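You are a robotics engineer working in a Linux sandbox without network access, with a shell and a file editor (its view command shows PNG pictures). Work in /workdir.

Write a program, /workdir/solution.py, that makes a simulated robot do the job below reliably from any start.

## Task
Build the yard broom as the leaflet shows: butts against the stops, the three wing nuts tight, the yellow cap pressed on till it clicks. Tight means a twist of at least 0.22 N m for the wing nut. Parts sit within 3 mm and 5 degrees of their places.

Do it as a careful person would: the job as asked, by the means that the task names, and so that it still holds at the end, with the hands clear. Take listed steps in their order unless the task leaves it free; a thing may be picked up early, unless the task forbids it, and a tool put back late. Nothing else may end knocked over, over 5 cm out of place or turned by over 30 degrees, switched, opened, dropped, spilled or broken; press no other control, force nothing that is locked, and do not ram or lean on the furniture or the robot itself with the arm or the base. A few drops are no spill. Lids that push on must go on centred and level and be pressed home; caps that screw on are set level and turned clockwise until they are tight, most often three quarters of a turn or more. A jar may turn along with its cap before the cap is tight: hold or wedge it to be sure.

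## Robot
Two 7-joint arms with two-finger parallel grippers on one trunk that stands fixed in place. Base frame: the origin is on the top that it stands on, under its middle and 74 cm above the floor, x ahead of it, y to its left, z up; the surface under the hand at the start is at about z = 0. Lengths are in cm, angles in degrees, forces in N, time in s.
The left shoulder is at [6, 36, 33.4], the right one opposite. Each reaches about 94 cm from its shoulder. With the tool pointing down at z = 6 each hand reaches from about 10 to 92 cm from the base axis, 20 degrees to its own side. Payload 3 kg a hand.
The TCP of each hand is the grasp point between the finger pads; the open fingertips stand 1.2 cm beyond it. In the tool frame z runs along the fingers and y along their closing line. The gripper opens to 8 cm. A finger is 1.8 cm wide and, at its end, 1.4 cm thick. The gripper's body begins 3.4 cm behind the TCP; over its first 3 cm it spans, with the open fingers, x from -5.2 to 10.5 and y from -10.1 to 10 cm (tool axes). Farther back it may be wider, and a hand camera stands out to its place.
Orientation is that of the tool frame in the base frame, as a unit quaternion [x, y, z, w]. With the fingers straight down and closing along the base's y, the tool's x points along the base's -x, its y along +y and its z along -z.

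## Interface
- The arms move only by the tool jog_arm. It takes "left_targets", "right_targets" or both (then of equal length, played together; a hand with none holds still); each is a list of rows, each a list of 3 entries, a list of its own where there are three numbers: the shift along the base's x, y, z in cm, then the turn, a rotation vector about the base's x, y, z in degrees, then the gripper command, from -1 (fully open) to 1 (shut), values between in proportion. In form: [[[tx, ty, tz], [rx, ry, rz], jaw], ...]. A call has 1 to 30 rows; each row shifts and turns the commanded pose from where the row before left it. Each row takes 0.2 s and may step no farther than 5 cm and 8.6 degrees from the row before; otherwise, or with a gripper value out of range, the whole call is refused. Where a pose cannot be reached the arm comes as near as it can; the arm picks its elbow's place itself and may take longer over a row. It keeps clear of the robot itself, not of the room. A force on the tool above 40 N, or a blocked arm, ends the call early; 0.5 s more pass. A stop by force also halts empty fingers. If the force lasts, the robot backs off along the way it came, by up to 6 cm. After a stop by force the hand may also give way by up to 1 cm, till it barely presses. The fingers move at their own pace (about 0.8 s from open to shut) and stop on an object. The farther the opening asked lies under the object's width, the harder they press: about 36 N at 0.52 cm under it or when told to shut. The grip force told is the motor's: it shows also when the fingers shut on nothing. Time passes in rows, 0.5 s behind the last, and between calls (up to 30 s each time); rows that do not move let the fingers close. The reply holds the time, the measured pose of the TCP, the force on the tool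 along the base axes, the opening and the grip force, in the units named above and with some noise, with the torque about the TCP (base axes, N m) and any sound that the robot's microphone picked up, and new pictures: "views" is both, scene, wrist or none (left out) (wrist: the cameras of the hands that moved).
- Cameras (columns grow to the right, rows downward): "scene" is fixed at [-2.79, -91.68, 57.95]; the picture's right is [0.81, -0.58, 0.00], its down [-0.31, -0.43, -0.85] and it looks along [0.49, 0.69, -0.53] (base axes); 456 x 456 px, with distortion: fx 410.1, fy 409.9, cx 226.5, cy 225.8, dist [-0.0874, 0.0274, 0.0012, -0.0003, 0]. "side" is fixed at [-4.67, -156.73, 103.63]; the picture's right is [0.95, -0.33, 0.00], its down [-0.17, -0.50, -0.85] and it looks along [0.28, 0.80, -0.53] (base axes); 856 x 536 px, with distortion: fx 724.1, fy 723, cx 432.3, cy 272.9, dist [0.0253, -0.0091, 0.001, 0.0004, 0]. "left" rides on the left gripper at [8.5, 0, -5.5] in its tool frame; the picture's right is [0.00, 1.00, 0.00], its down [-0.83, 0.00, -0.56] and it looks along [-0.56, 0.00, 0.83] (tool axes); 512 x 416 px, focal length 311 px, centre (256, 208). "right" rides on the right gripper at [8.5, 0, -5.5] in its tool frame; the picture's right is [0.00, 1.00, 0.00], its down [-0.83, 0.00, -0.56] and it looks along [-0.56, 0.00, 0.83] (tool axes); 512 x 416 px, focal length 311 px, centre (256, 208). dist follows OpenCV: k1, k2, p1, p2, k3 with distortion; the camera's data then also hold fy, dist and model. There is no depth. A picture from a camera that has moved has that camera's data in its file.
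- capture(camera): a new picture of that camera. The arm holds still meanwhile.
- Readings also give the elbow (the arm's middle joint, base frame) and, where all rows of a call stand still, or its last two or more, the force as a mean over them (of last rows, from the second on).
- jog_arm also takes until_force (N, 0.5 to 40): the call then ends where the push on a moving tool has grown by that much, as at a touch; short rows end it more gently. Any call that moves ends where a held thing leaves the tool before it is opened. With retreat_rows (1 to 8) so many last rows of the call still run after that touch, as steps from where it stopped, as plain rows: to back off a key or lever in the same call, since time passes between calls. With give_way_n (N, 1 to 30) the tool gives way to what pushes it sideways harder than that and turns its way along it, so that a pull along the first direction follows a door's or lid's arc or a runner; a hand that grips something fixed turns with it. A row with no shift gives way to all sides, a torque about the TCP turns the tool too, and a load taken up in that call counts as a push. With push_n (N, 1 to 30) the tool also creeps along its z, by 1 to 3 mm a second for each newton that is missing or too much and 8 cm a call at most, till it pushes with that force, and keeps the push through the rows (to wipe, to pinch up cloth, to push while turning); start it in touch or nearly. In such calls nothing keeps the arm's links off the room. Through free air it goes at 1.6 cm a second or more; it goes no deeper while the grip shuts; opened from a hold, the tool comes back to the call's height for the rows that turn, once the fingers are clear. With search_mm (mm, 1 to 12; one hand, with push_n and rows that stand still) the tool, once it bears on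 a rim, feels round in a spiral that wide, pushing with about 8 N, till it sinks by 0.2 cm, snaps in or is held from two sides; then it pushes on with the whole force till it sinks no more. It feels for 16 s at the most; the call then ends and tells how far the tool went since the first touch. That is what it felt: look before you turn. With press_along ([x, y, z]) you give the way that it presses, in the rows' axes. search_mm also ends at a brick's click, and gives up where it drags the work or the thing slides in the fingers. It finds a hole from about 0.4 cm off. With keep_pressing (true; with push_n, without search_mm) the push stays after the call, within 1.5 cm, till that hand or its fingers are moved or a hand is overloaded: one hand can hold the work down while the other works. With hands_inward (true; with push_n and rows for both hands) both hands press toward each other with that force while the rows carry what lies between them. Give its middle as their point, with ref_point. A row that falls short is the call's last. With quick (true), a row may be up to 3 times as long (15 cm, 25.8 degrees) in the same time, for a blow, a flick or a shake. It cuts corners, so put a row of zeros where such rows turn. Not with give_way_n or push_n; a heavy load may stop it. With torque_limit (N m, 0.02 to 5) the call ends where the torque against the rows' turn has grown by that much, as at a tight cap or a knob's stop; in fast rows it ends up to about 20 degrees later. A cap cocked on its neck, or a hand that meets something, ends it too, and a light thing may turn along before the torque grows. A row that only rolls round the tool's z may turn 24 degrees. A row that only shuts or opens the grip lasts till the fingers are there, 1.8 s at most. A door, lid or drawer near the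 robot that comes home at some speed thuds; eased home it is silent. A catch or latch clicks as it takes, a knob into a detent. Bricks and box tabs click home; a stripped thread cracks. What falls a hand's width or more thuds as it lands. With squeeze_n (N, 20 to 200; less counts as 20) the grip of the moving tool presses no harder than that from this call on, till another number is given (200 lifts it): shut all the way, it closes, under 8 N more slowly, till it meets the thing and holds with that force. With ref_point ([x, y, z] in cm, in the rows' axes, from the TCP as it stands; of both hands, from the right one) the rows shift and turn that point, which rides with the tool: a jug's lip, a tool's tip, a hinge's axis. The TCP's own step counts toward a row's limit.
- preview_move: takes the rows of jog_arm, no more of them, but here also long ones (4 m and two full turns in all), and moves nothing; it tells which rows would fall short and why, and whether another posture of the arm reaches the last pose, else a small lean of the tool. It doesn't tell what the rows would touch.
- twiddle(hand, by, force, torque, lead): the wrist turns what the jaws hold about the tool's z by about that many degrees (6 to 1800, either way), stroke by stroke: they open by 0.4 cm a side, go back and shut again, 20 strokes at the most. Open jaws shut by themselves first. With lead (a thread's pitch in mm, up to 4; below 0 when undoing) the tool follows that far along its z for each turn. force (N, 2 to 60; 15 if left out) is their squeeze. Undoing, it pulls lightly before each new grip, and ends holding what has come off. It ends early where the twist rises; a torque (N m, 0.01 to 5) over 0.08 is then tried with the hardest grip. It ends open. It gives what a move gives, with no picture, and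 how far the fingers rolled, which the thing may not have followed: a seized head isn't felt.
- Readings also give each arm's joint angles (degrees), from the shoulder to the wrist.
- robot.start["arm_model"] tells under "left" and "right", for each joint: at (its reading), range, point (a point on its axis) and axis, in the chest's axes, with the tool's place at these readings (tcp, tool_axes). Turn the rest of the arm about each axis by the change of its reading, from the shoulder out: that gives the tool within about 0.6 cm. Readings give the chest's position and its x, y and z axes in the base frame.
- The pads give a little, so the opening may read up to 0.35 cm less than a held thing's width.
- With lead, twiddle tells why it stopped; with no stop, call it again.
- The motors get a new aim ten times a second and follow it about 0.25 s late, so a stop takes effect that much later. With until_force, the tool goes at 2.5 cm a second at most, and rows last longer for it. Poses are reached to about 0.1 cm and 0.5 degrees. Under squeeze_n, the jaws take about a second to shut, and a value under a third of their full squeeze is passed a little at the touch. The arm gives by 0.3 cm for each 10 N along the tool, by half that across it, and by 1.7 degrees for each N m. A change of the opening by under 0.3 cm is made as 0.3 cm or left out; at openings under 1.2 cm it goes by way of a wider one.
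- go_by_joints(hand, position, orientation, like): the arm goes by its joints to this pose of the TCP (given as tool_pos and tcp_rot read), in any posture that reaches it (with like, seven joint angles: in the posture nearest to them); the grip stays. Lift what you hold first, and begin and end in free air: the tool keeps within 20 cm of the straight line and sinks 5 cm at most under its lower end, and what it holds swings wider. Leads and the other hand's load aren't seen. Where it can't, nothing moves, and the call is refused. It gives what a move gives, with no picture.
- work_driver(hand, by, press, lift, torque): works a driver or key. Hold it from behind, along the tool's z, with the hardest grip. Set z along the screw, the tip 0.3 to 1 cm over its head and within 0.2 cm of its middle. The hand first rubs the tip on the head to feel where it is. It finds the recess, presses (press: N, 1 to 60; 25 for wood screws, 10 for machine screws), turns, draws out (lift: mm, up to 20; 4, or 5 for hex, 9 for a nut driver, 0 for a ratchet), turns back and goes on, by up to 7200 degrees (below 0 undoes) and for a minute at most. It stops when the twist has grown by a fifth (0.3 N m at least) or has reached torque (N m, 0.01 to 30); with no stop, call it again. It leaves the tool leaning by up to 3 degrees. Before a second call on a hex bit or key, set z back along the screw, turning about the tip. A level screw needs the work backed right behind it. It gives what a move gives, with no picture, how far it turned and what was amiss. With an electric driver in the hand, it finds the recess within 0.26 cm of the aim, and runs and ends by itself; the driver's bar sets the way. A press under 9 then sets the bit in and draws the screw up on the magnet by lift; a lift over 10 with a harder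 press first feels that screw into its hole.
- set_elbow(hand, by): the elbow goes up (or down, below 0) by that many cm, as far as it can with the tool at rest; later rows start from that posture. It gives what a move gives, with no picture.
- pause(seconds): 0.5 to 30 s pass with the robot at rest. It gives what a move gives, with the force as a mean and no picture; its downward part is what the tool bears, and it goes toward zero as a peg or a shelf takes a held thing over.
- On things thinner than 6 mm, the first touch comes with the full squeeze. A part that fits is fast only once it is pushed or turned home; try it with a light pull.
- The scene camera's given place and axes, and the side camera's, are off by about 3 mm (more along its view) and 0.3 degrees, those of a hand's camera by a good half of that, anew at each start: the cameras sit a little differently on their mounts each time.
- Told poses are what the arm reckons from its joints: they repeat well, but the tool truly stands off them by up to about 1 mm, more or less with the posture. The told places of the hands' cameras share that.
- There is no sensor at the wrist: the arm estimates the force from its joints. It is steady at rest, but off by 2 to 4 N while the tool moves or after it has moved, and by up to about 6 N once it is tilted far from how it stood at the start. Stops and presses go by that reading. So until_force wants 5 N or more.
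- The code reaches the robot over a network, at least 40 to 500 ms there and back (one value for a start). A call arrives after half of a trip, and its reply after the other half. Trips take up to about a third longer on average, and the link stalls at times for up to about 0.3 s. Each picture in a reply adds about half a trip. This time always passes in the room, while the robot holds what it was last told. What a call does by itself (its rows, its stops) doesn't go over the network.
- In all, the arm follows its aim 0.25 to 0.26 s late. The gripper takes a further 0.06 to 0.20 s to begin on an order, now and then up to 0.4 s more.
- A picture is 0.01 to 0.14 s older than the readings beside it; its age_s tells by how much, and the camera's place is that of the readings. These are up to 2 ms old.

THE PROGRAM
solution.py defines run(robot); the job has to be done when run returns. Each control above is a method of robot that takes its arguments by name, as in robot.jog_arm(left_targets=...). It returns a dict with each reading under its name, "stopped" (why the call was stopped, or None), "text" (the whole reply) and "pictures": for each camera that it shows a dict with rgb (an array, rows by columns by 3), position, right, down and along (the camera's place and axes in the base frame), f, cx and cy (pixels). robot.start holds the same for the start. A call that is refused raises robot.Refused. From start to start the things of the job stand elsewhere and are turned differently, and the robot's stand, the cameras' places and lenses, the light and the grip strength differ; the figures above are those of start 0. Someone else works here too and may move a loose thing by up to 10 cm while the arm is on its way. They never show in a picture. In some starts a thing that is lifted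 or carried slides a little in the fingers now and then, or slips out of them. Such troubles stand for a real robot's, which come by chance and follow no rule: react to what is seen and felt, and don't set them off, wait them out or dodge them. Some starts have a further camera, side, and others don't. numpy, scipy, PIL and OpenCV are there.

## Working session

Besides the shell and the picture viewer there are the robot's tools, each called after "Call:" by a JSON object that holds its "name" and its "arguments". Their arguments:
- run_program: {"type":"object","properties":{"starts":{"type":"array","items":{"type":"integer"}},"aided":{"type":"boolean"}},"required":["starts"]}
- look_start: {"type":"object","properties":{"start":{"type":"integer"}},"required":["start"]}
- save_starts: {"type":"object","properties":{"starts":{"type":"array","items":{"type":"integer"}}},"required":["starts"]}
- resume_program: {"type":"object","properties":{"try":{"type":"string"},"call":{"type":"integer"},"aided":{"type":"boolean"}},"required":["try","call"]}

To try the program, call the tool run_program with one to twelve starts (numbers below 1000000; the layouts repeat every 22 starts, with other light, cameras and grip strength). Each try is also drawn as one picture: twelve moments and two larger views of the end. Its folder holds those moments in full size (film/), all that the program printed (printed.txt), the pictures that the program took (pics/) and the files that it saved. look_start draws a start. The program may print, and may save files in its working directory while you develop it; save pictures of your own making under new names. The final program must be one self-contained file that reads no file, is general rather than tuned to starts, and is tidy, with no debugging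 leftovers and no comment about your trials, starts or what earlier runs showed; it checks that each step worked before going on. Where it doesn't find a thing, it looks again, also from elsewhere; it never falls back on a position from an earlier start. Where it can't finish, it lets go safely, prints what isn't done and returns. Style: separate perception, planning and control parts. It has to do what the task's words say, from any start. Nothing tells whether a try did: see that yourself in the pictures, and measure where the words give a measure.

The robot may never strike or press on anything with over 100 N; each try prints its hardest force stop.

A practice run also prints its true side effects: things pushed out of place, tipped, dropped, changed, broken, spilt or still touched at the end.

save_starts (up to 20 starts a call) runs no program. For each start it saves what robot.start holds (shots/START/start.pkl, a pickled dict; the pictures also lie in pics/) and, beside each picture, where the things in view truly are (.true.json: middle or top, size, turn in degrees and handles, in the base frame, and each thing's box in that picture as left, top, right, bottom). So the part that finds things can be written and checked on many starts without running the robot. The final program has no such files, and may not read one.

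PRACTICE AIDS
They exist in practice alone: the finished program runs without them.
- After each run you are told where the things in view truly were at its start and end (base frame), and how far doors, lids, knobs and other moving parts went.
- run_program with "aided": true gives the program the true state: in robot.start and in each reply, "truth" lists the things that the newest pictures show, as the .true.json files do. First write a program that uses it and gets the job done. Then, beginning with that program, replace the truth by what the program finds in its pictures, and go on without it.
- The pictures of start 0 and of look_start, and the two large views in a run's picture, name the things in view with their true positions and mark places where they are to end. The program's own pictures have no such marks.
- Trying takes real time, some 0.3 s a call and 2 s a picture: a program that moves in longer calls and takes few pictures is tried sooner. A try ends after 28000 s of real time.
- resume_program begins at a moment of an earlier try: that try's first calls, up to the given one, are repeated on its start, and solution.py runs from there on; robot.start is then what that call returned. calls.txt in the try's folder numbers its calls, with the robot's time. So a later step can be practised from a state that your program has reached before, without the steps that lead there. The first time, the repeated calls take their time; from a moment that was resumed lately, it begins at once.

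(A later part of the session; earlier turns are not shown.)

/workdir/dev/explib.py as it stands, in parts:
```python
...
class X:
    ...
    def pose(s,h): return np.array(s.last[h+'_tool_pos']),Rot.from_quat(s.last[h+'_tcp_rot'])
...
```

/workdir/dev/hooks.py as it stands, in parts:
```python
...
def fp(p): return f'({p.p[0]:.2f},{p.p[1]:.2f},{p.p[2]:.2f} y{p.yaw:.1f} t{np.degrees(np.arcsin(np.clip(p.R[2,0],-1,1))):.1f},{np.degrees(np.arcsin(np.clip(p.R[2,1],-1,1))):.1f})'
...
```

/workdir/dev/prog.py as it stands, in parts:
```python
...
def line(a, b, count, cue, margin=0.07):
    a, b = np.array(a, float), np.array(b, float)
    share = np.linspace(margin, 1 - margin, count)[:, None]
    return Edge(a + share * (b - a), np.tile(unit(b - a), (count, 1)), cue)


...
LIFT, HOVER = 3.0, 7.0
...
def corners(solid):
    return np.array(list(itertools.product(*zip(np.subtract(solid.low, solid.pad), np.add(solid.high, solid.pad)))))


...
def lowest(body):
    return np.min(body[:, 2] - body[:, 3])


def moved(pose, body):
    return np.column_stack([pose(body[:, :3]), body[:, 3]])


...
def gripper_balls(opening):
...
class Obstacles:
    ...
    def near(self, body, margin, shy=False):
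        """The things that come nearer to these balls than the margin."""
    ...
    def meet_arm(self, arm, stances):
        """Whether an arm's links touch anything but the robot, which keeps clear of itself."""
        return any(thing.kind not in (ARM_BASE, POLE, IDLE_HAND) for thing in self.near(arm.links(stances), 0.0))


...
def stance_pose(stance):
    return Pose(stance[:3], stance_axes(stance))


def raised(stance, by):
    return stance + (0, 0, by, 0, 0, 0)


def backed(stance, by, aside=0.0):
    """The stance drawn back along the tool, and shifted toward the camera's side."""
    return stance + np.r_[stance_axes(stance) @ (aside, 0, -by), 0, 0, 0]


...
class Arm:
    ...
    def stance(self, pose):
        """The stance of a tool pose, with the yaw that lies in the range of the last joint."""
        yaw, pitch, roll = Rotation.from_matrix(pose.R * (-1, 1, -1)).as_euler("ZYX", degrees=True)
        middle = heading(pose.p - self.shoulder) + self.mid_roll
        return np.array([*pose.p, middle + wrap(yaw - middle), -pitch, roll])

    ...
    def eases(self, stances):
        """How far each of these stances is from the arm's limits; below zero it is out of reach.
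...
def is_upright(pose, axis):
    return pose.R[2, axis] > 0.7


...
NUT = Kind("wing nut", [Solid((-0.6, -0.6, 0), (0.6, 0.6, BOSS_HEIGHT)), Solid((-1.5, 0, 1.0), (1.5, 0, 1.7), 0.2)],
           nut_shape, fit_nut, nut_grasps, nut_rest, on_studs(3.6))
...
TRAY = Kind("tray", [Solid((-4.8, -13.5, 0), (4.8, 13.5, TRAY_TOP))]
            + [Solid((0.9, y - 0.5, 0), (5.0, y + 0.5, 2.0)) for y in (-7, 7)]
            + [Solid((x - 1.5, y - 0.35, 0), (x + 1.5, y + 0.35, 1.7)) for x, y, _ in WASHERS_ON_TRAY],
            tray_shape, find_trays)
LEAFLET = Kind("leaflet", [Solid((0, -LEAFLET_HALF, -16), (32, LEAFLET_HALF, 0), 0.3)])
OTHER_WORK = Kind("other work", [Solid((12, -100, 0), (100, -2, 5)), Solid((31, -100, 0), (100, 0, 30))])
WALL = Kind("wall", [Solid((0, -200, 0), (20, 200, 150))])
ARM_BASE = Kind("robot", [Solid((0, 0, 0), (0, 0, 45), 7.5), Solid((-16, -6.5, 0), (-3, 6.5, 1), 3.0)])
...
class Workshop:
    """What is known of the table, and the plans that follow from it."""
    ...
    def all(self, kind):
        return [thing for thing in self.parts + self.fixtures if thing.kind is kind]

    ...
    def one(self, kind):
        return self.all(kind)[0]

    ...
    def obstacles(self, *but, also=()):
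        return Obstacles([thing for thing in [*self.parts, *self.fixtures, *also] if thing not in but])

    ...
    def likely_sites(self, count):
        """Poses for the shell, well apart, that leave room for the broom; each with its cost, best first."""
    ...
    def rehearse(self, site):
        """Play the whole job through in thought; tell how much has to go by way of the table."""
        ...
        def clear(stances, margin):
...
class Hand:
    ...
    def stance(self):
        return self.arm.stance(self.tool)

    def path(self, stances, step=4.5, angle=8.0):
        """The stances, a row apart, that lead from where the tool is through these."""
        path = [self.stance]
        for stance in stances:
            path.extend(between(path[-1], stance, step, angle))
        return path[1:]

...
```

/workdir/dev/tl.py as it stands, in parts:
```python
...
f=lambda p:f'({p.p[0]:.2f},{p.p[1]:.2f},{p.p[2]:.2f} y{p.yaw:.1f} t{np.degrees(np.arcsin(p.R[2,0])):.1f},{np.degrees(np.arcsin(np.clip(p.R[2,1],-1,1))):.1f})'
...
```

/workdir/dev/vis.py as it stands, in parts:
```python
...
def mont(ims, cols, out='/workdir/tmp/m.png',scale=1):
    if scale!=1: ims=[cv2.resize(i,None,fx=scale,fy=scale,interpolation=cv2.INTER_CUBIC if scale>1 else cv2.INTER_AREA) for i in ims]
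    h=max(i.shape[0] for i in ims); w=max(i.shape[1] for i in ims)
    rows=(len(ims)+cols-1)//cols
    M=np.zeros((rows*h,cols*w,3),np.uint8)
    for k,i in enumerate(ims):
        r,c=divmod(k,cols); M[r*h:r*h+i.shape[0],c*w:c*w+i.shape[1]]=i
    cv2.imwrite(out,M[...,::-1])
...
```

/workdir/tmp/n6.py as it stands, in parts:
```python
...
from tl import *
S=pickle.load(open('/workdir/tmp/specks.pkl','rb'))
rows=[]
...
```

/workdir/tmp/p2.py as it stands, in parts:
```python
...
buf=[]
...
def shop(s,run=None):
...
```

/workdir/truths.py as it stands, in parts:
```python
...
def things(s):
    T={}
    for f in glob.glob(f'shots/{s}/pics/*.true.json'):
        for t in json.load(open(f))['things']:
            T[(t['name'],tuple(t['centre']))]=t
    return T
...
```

```bash
cd /workdir && grep -vE "^  #|^    |^SEAT|^stock|^speck|^in hand bundle|^refit (shell|bundle)|^cpu|^width" runs/026_start2/log.txt | cut -c1-170 | tail -75
```

```text
NEXT bundle left IN [ 41.49 -19.38   1.78 -90.4    1.     0.01] [  26.35   -6.18    2.12 -107.15   -0.      0.  ] (31.07,9.11,1.52 y-107.1 t0.0,0.0)
TROUBLE the bundle is not in the fingers as it was taken
Traceback (most recent call last):
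  File "solution.py", line 2030, in work
  File "solution.py", line 2011, in advance
  File "solution.py", line 1910, in lay_bundle
  File "solution.py", line 1783, in take
  File "solution.py", line 1796, in see_load
<run_path>.Trouble: the bundle is not in the fingers as it was taken
NEXT bundle left IN [ 41.55 -18.65   1.78 -90.37   1.     0.  ] [  26.35   -6.18    2.12 -107.15   -0.      0.  ] (31.07,9.11,1.52 y-107.1 t0.0,0.0)
== checkpoint p6 at call 494
NEXT bundle left IN [ 50.97 -19.82   1.78 -91.07   1.     0.02] [  29.1    -6.95    2.12 -104.77   -0.      0.  ] (33.17,8.52,1.52 y-104.8 t0.0,0.0)
== checkpoint p7 at call 533
NEXT bundle left IN [ 42.05  33.61   1.78 -82.38   1.     0.  ] [  31.76   -7.62    2.13 -102.67   -0.      0.  ] (35.27,7.99,1.53 y-102.7 t0.0,0.0)
== checkpoint p8 at call 568
NEXT bundle left IN [ 60.46 -11.92   1.73 -85.27   1.     0.02] [  35.02   -5.71    2.13 -100.32   -0.      0.  ] (37.44,7.57,1.53 y-100.3 t0.0,0.0)
== checkpoint p9 at call 607
NEXT bundle left IN [ 46.24 -19.21   1.78 -90.25   1.     0.  ] [ 37.38  -8.67   2.12 -97.94  -0.     0.  ] (39.59,7.18,1.52 y-97.9 t0.0,0.0)
TROUBLE the bundle is not in the fingers as it was taken
Traceback (most recent call last):
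  File "solution.py", line 2030, in work
  File "solution.py", line 2011, in advance
  File "solution.py", line 1910, in lay_bundle
  File "solution.py", line 1783, in take
  File "solution.py", line 1796, in see_load
<run_path>.Trouble: the bundle is not in the fingers as it was taken
TROUBLE the left arm was held up: stopped in row 4 (left hand): the held thing left the tool; the commanded pose is now the measured one
Traceback (most recent call last):
  File "solution.py", line 2028, in work
  File "solution.py", line 1837, in recover
  File "solution.py", line 1831, in free_hands
  File "solution.py", line 1610, in withdraw
  File "solution.py", line 1565, in move
<run_path>.Trouble: the left arm was held up: stopped in row 4 (left hand): the held thing left the tool; the commanded pose is now the measured one
found bundle (46.10,-3.77,0.90 y-90.4 t1.0,0.0)
NEXT bundle left IN [ 46.   -19.76   1.78 -90.36   1.     0.01] [ 37.38  -8.67   2.12 -97.94  -0.     0.  ] (39.59,7.18,1.52 y-97.9 t0.0,0.0)
== checkpoint p10 at call 687
== checkpoint p11 at call 723
NEXT clamp bar left IN [ 55.89  31.36   2.97 -88.38  -0.     0.  ] [ 27.82   4.76   3.21 -17.15  -0.     0.  ] (30.59,3.90,2.71 y72.8 t0.0,0.0)
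refit clamp bar (55.98,28.46,2.47 y1.6 t0.0,0.0) -> (55.93,28.43,2.46 y1.7 t0.0,0.0) 0.87 180
in hand clamp bar [-0.04  0.01  0.2 ] [-0.   -0.04 -0.43] 0.94 77
in hand clamp bar [-0.  0. -0.] [ 0.08 -0.04 -0.04] 0.95 77
in hand clamp bar [0.02 0.   0.  ] [-0.   -0.01 -0.03] 0.87 77
seated [-3.9  -0.01  2.96]
refit clamp bar (30.74,4.04,2.72 y73.2 t0.0,0.0) -> (30.77,4.06,2.71 y73.1 t-0.0,-0.5) 0.95 173
off (0.03,-0.02,-0.01 y-0.0 t-0.0,-0.5)
== checkpoint p12 at call 759
NEXT handle right IN [ 56.02 -25.46   1.5   89.04  -0.     0.  ] [35.32 19.17  1.97 73.15 -0.    0.  ] (32.19,8.84,1.67 y73.2 t0.0,0.0)
refit handle (55.84,-36.25,1.20 y89.0 t0.0,0.0) -> (56.39,-36.26,1.20 y90.8 t0.0,0.0) 0.89 72
in hand handle [-0.09  0.01  0.1 ] [-0.18  0.61 -0.07] 0.82 55
in hand handle [0.04 0.01 0.02] [ 0.94  0.89 -0.09] 0.72 57
in hand handle [ 0.02 -0.   -0.01] [-0.07  0.16  0.01] 0.75 57
seated [1.07 0.03 1.8 ]
refit handle (31.98,8.60,1.67 y73.0 t0.0,0.0) -> (31.98,8.71,1.26 y72.6 t-0.4,0.0) 0.6 142
off (0.10,0.04,-0.41 y-0.4 t-0.4,0.0)
== checkpoint p13 at call 794
NEXT cover left IN [60.81 52.41  1.95  8.73 -0.    0.  ] [ 27.74   4.66   4.77 -17.02  -0.     0.  ] (31.66,7.55,2.82 y73.0 t0.0,0.0)
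refit cover (63.08,56.72,0.00 y98.7 t0.0,0.0) -> (62.92,56.47,0.02 y98.4 t0.0,0.0) 0.9 130
in hand cover [ 0.07 -0.03 -0.02] [-0.63 -0.06  0.24] 0.84 44
in hand cover [ 0.    0.02 -0.02] [ 0.18 -0.23 -0.09] 0.91 44
in hand cover [-0.02 -0.04  0.03] [-0.57  0.62  0.31] 0.7 44
seated [0.01 0.   2.87]
refit cover (31.90,7.75,2.83 y73.2 t0.0,0.0) -> (32.02,7.79,2.89 y73.5 t1.2,0.0) 0.76 111
off (0.07,-0.10,0.06 y0.3 t1.2,0.0)
== checkpoint p14 at call 842
NEXT nut right [55.73  5.29  1.52 17.65 20.    0.  ] [ 50.44  -3.86   2.18  17.65 -48.     0.  ]
refit wing nut (57.34,5.81,0.70 y-72.3 t-0.2,89.8) -> (57.20,5.53,0.70 y-73.8 t0.4,89.6) 0.86 60
refit wing nut (50.42,-3.98,0.00 y-72.4 t0.0,0.0) -> (50.66,-3.87,0.00 y-73.7 t0.0,0.0) 0.72 94
NEXT nut left [  51.01   17.02    2.1  -163.71   -0.      0.  ] [  56.03    9.9     1.29 -163.71   -0.      0.  ]
refit wing nut (51.23,16.25,1.50 y-163.7 t0.6,89.4) -> (51.17,16.20,1.48 y-163.9 t1.8,88.2) 0.82 67
refit wing nut (56.23,9.10,0.70 y-163.4 t-0.0,90.0) -> (56.26,9.06,0.68 y-163.1 t3.0,87.0) 0.76 67
NEXT nut left [ 55.77  10.68   1.5  -73.11  20.    -0.  ] [ 54.34   9.69   2.19 -43.11 -48.    -0.  ]
refit wing nut (56.26,9.06,0.68 y-163.1 t3.0,87.0) -> (56.33,9.08,0.70 y-162.8 t1.5,88.5) 0.8 60
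refit wing nut (54.18,9.79,0.00 y-130.5 t0.0,0.0) -> (54.40,9.63,0.00 y-131.2 t0.0,0.0) 0.72 94
== checkpoint up at call 922
```

View /workdir/runs/026_start2/film.png

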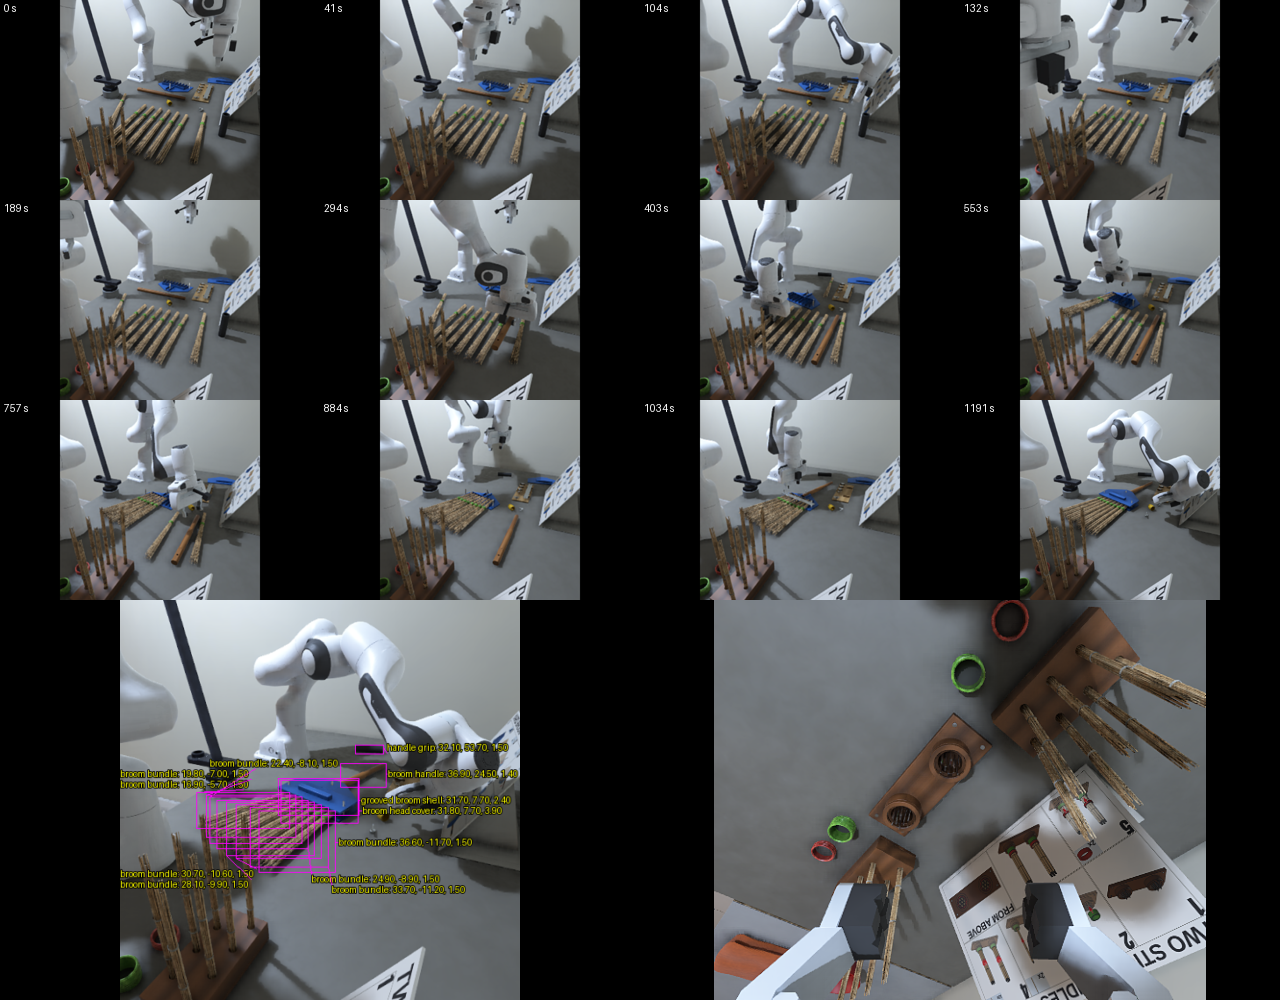

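```bash
cd /workdir
grep -nE "^in hand bundle|^width|TROUBLE" runs/026_start2/log.txt | cut -c1-110 | sed -n 1,60p; n=$(grep -n "held thing left" runs/026_start2/log.txt | head -1 | cut -d: -f1); sed -n "$((n-22)),$((n))p" runs/026_start2/log.txt | grep -v "File\|^    "| cut -c1-200; cat tmp/pa.txt tmp/pb.txt | grep -E "start|->|FAIL" | tr '\n' ' '
```

```text
360:TROUBLE there is no room to build the broom
561:width 3.05 expected 2.94
593:width 2.32 expected 2.4
609:width 2.67 expected 2.8
626:width 3.4 expected 3.34
655:width 2.0 expected 2.1
687:width 1.97 expected 2.1
689:in hand bundle [ 0.17  0.03 -0.01] [-0.01  0.02  0.25] 0.25 48
690:TROUBLE the bundle is not in the fingers as it was taken
730:width 1.94 expected 2.1
732:in hand bundle [0.16 0.04 0.03] [ 0.   -0.17 -0.1 ] 0.27 48
733:TROUBLE the bundle is not in the fingers as it was taken
773:width 1.97 expected 2.1
775:in hand bundle [ 0.21 -0.02  0.01] [-0.01 -0.17  0.15] 0.31 48
780:in hand bundle [ 0.19 -0.02  0.03] [ 0.1  -0.03  0.09] 0.33 48
805:width 1.94 expected 2.1
807:in hand bundle [0.17 0.04 0.07] [-0.01 -0.23  0.22] 0.33 48
812:in hand bundle [ 0.22  0.01 -0.01] [-0.17 -0.05  0.44] 0.25 48
813:TROUBLE the bundle is not in the fingers as it was taken
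855:width 1.97 expected 2.1
857:in hand bundle [ 0.17  0.01 -0.01] [-0.01 -0.06  0.22] 0.27 48
858:TROUBLE the bundle is not in the fingers as it was taken
897:width 1.97 expected 2.1
899:in hand bundle [-0.56  0.04  0.02] [-0.   -0.11  0.11] 0.65 48
904:in hand bundle [-0.56  0.    0.  ] [-0.01 -0.24  0.34] 0.62 48
929:width 1.97 expected 2.1
931:in hand bundle [0.19 0.04 0.08] [-0.01 -0.2   0.3 ] 0.29 48
932:TROUBLE the bundle is not in the fingers as it was taken
971:width 1.97 expected 2.1
973:in hand bundle [-0.56  0.02  0.02] [-0.01 -0.11  0.27] 0.69 48
978:in hand bundle [-0.57  0.03  0.01] [-0.01 -0.27  0.18] 0.69 48
1005:width 1.97 expected 2.1
1007:in hand bundle [0.19 0.03 0.02] [-0.01 -0.1   0.32] 0.27 48
1008:TROUBLE the bundle is not in the fingers as it was taken
1047:width 1.97 expected 2.1
1049:in hand bundle [-0.54  0.03  0.03] [-0.   -0.11  0.12] 0.65 48
1054:in hand bundle [-0.54 -0.01  0.03] [ 0.06 -0.31  0.38] 0.67 48
1092:width 2.0 expected 2.1
1094:in hand bundle [-0.05  0.02  0.02] [ 0.01 -0.01 -0.25] 0.65 48
1100:in hand bundle [-0.06 -0.04  0.04] [-0.01  0.05  0.27] 0.62 48
1132:width 2.0 expected 2.1
1134:in hand bundle [-0.04  0.01  0.02] [-0.   -0.15  0.04] 0.62 48
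1143:in hand bundle [-0.05  0.    0.02] [-0.    0.01  0.1 ] 0.6 48
1183:width 1.86 expected 2.0
1185:in hand bundle [-0.09 -0.01 -0.01] [-0.    0.    0.04] 0.74 46
1191:in hand bundle [-0.09 -0.01  0.01] [ 0.07 -0.09  0.04] 0.7 46
1223:width 1.97 expected 2.1
1225:in hand bundle [0.19 0.03 0.06] [ 0.01 -0.2  -0.13] 0.27 48
1226:TROUBLE the bundle is not in the fingers as it was taken
1244:TROUBLE the left arm was held up: stopped in row 4 (left hand): the held thing left the tool; the command
1307:width 2.0 expected 2.1
1309:in hand bundle [-0.02  0.01  0.03] [-0.   -0.04  0.09] 0.67 48
1314:in hand bundle [-0.02 -0.01  0.03] [-0.01 -0.09  0.14] 0.62 48
1358:width 3.4 expected 3.34
1379:width 3.4 expected 3.34
1415:width 2.54 expected 2.6
1460:width 2.32 expected 2.4
1501:width 1.97 expected 2.0
1554:width 3.35 expected 3.399969209348715
1579:width 1.65 expected 1.6
  #620 800.3 L6 [ 46.14 -18.79   1.89] [-89.4   1.   -0. ] F[-1.3  1.2 -0.9] Mz0.16 w3.43 e0 {'until_force': 8.0}  
  #621 801.4 L1 [ 46.13 -18.78   1.88] [-89.8   0.9   0.1] F[-0.9  0.9 -0.8] Mz0.12 w1.97 e0   
width 1.97 expected 2.1
  #622 802.2 L1 [ 46.13 -18.78   1.88] [-89.8   0.9   0.1] F[-0.9  0.9 -0.9] Mz0.14 w1.97 e0 {'views': 'wrist'}  
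in hand bundle [0.19 0.03 0.06] [ 0.01 -0.2  -0.13] 0.27 48
TROUBLE the bundle is not in the fingers as it was taken
Traceback (most recent call last):
<run_path>.Trouble: the bundle is not in the fingers as it was taken
  #623 803.0 L1 [ 46.13 -18.78   1.88] [-89.8   0.9   0.1] F[-0.7  0.8 -0.8] Mz0.12 w1.97 e0   
  #624 804.3 L4 [ 46.09 -18.68   8.78] [-89.8   0.9   0.1] F[-1.1  0.4 -1.6] Mz-0.06 w0.0 e1  stopped in row 4 (left hand): the held thing left the tool; the commanded pose is now the measured one {'s
start 2 tray (53,29,2)   -> (32,9,74) 34 start 0 tray (54,4,3)   -> (34,-1,-82) 40 start 4 tray (52,35,-1)   FAIL there is no room to build the broom 133 start 6 tray (54,8,-12)   -> (34,1,-82) 72 start 8 tray (54,35,1)   -> (40,19,90) 32 start 10 tray (45,14,1)   FAIL there is no room to build the broom 3 start 12 tray (53,5,-0)   FAIL there is no room to build the broom 154 start 14 tray (53,35,-0)   -> (38,18,82) 38 start 16 tray (53,45,0)   -> (40,25,90) 48 start 18 tray (49,46,1)   FAIL there is no room to build the broom 62 start 20 tray (52,46,-2)   -> (43,25,106) 53 start 1 tray (51,45,-2)   -> (42,16,90) 55 start 3 tray (50,38,8)   -> (42,17,98) 35 start 5 tray (54,23,0)   -> (32,9,74) 48 start 7 tray (52,14,-3)   FAIL there is no room to build the broom 146 start 9 tray (53,34,4)   -> (39,17,90) 26 start 11 tray (49,7,3)   -> (31,-11,-74) 47 start 13 tray (55,37,9)   FAIL there is no room to build the broom 79 start 15 tray (56,15,-3)   -> (37,13,86) 31 start 17 tray (56,37,8)   FAIL there is no room to build the broom 78 start 19 tray (53,35,0)   -> (38,16,90) 38 start 21 tray (54,36,-5)   FAIL there is no room to build the broom 75 
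```

```bash
cd /workdir && cat tmp/pa.txt tmp/pb.txt | awk '/^start/{s=$2} /cannot|nowhere/{k=s" "$0; sub(/site \([^)]*\) [-0-9.]* /,"",k); sub(/\|.*/,"",k); c[k]++} END{for(k in c) print k, c[k]}' | sort -n; python3 - <<'E'
import sys; sys.path.insert(0,'/workdir/tmp')
from p2 import *
def plot(w,sc=5):
    im=np.full((int(150*sc),int(92*sc),3),255,np.uint8); y0=w.one(TRAY).pose.p[1]-85
    for t in w.fixtures+w.parts:
        if t.kind in (WALL,OTHER_WORK): continue
        for s in t.kind.solids:
            P=t.pose(corners(s)); 
            if t.kind is LEAFLET: P=P[P[:,2]>-1]
            c={'wing nut':(255,0,0),'washer':(0,0,0),'cap':(200,200,0),'grip':(0,160,0),'shell':(0,0,255),'cover':(0,150,255)}.get(t.kind.name,(150,120,80))
            if t.kind is ARM_BASE and s.pad>5: cv2.circle(im,(int(t.pose.p[0]*sc),int((t.pose.p[1]-y0)*sc)),int(7.5*sc),c,1); continue
            cv2.polylines(im,[cv2.convexHull(np.int32((P[:,:2]-(0,y0))*sc))],True,c,1+(t.kind is NUT))
    y=int((w.all(WALL)[-1].pose.p[1]-y0)*sc); cv2.line(im,(0,y),(999,y),(0,0,0),2)
    return im
ims=[]
for s in (4,7,10,12,13,17,18,21):
    im=plot(shop(s),4)[40:].copy(); cv2.putText(im,str(s),(5,20),0,.7,(255,0,0),2); ims.append(im)
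mont(ims,4)
E
```

```text
0    the wing nut cannot be moved  1
1    the washer cannot be moved  1
1    the wing nut cannot be moved  1
4    the wing nut cannot be moved  12
7    the wing nut cannot be moved  12
12    the wing nut cannot be moved  12
13    the wing nut cannot be moved  12
17    the cap cannot be moved  12
18    the shell cannot be moved  10
19    the wing nut cannot be moved  1
20    the washer cannot be moved  2
21    the cap cannot be moved  1
21    the wing nut cannot be moved  11
```

View /workdir/tmp/m.png

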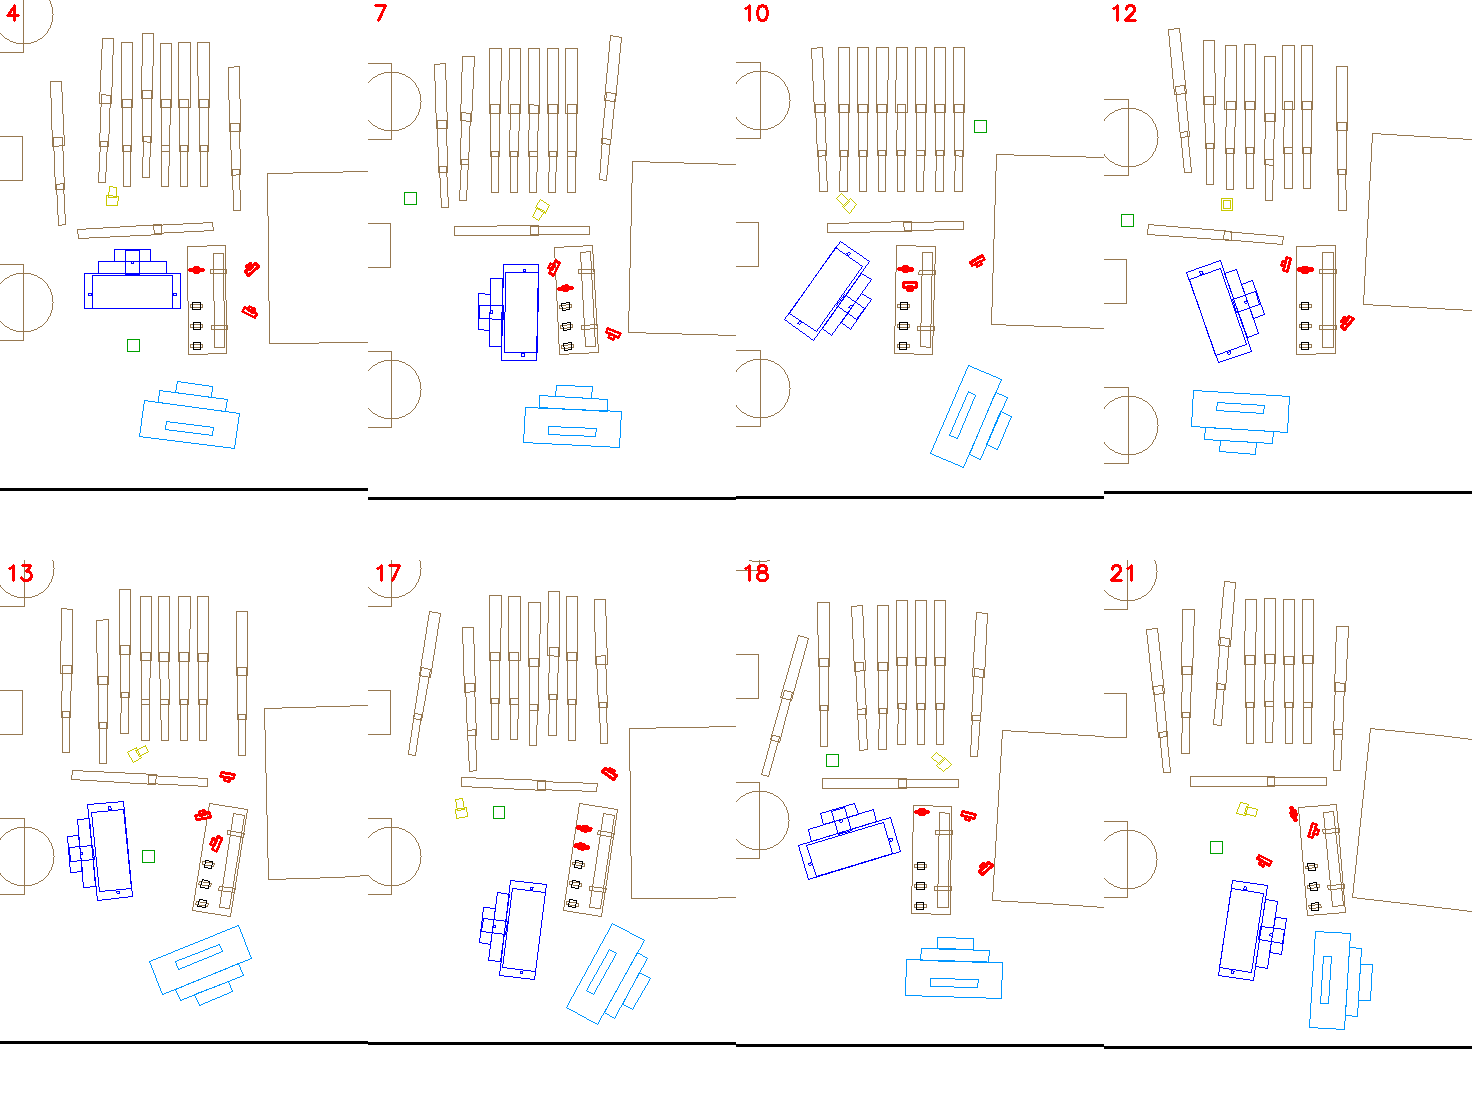

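```bash
cd /workdir && cat > tmp/p3.py <<'E'
import sys; sys.path.insert(0,'/workdir/tmp')
from p2 import *
def why(w,arm,tool,opening,obs,peek=0):
    if tool.R[2,2]>-.3: return 'up'
    st,hand=arm.stance(tool),gripper_balls(round(opening,1)); body,above=moved(tool,hand),[backed(st,HOVER),backed(st,HOVER,peek)]
    r=[]
    if lowest(body)<=-.05: r.append('table')
    e=arm.eases([st,raised(st,LIFT),*above])
    if e.min()<=0: r.append('ease%s'%np.round(e))
    r+=[t.kind.name for t in obs.near(body,.1,True)]
    if obs.meet_arm(arm,st): r.append('links')
    r+=['^'+t.kind.name for up in above for t in obs.near(moved(stance_pose(up),hand),.9,True)]
    return ','.join(dict.fromkeys(r)) or 'OK'
def explain(w,t):
    print('  ',t.kind.name,f(t.pose),'up' if is_upright(t.pose,2) else '')
    obs=w.obstacles(t)
    for g in t.kind.grasps(t.pose)[:8]:
        tool=t.pose@g.tool; print('      ',np.round(w.arms[0].stance(tool)[3:5]),*[a.side[0]+':'+why(w,a,tool,g.opening,obs) for a in w.arms if np.linalg.norm((t.middle-a.shoulder)[:2])<80])
_mw=Workshop.make_way
def mw(self,things,seats=None):
    try: return _mw(self,things,seats)
    except Trouble:
        print('   seats',bool(seats))
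        for t in things[:3]: explain(self,t)
        raise
if __name__=='__main__':
  Workshop.make_way=mw
  for s in sys.argv[1:]:
    w=shop(int(s)); print('start',s); c,site=w.likely_sites(1)[0]
    try: w.rehearse(site); print('fine')
    except Trouble as e: print('  ',prog.fp(site),e,' '.join(b for b in buf if '>' in b))
    buf.clear()
E
python3 tmp/p3.py 4 7 12 13 17 18 21 | cut -c1-200
```

```text
start 4
   seats True
   wing nut (62.15,26.60,0.70 y139.8 t-0.3,89.3) 
       [-130.   20.] l:leaflet,^leaflet
       [ 50. -40.] l:ease[-2. -2. -2. -2.],leaflet,^leaflet
       [-130.   -0.] l:leaflet
       [50. -0.] l:leaflet
       [-220.   -0.] l:ease[-2. -2. -2. -2.],leaflet
       [-40.  -0.] l:leaflet
   (41,16,90) the wing nut cannot be moved gripL>70,58 handL>20,0 capL>60,18 bundR>62,-4 wingL>62,38 wingL>56,54
start 7
   seats True
   wing nut (45.44,5.10,0.70 y118.3 t-1.2,88.8) 
       [-152.   20.] l:tray r:tray
       [ 28. -40.] l:ease[-3. -3. -3. -3.],tray r:tray
       [-152.   -0.] l:tray r:tray
       [28. -0.] l:tray r:tray
       [-242.   -0.] l:ease[-0. -0. -0. -0.],shell,cover,wing nut,tray r:shell,cover,wing nut,tray
       [-62.  -0.] l:shell,cover,wing nut,tray r:shell,cover,wing nut,tray
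   wing nut (60.75,23.25,0.70 y24.0 t0.7,89.2) 
       [114.  20.] l:ease[-7. -7. -7. -7.],leaflet,^leaflet
       [-66. -40.] l:ease[-1. -1. -1. -1.],leaflet,^leaflet
       [114.  -0.] l:ease[-4. -4. -4. -4.]
       [-66.  -0.] l:OK
       [24. -0.] l:OK
       [-156.   -0.] l:OK
   (33,-2,-74) the wing nut cannot be moved gripR>72,-36 handL>66,32 bundL>54,-22 bundL>54,-26 bundR>54,-28
start 12
   seats True
   wing nut (59.77,9.39,0.70 y130.0 t-0.0,90.0) 
       [-140.   20.] l:tray,leaflet,^leaflet r:ease[-2. -2. -4. -4.],tray,leaflet,^leaflet
       [ 40. -40.] l:ease[-3. -3. -3. -3.],leaflet,^leaflet r:ease[-10. -10. -14. -14.],leaflet,^leaflet
       [-140.   -0.] l:tray,leaflet r:tray,leaflet
       [40. -0.] l:tray,leaflet r:tray,leaflet
       [-230.   -0.] l:ease[-0. -0. -0. -0.],tray r:tray
       [-50.  -0.] l:tray r:tray
   (34,0,-82) the wing nut cannot be moved wingR>62,16 coveL>60,36 bundR>44,-38 bundL>42,-38
start 13
   seats True
   wing nut (50.46,24.60,0.71 y168.0 t-10.3,79.7) 
       [-102.   20.] l:tray r:ease[-6. -6. -8. -8.],tray
       [ 78. -40.] l:ease[-6. -6. -5. -5.],tray r:ease[-13. -13. -17. -17.],tray
       [-102.   -0.] l:tray r:ease[-0. -0. -0. -0.],tray
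       [78. -0.] l:tray r:tray
       [-192.   -0.] l:tray r:tray
       [-12.  -0.] l:tray r:tray
   wing nut (56.66,17.06,0.70 y9.1 t-0.9,89.1) 
       [99. 20.] l:ease[-5. -5. -6. -6.],shell,cover r:shell,cover
       [-81. -40.] l:ease[-2. -2. -2. -2.],washer,shell,cover r:ease[-11. -10. -10. -10.],washer,shell,cover
       [99. -0.] l:ease[-2. -2. -2. -2.],shell,cover r:shell,cover
       [-81.  -0.] l:shell,cover r:ease[-3. -3. -3. -3.],shell,cover
       [ 9. -0.] l:OK r:OK
       [-171.   -0.] l:OK r:OK
   (42,15,90) the wing nut cannot be moved gripL>70,54 bundL>56,-10 bundL>38,46 bundL>28,64 bundL>42,-10 handL>72,64 capL>62,20 wingL>48,32 wingL>66,60
start 17
   seats True
   cap (23.53,26.12,1.40 y-98.4 t0.0,0.0) up
       [-98.  -0.] l:ease[-5. -6. -8. -8.],^robot r:^robot
       [82. -0.] l:ease[-5. -6. -8. -8.],^robot r:^robot
   (42,17,90) the cap cannot be moved gripL>20,4 handL>32,72 bundL>42,48 bundL>24,-8 wingL>60,18 wingL>48,32
start 18
   seats True
   shell (27.53,40.06,0.02 y-106.8 t0.0,0.0) up
       [-107.   -0.] l:ease[-5. -6. -8. -8.],^robot r:^robot
       [73. -0.] l:ease[-5. -6. -8. -8.],^robot r:^robot
       [-107.  -18.] l:ease[-15. -10.  -9.  -9.],robot,^robot r:robot,^robot
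       [ 73. -18.] l:ease[-2. -4. -4. -4.] r:ease[-6. -5. -7. -7.]
       [-107.  -10.] l:ease[-8. -7. -9. -9.],robot,^robot r:robot,^robot
       [ 73. -10.] l:ease[-4. -5. -6. -6.] r:ease[-3. -2. -3. -3.]
       [-107.   10.] l:ease[-4. -5. -6. -6.] r:ease[-3. -2. -3. -3.]
       [73. 10.] l:ease[-8. -7. -9. -9.],robot,^robot r:robot,^robot
   (37,16,90) the shell cannot be moved gripL>28,66 bundL>56,2 bundL>66,8 bundL>38,68 bundL>24,72
start 21
   seats False
   wing nut (47.38,24.56,0.00 y72.4 t0.0,0.0) up
       [72. -0.] l:tray r:tray
       [-108.   -0.] l:tray r:tray
   (43,15,90) the wing nut cannot be moved gripL>72,58 bundL>66,-4 bundL>30,70 bundR>34,28 bundL>46,-10 handR>80,-16
```

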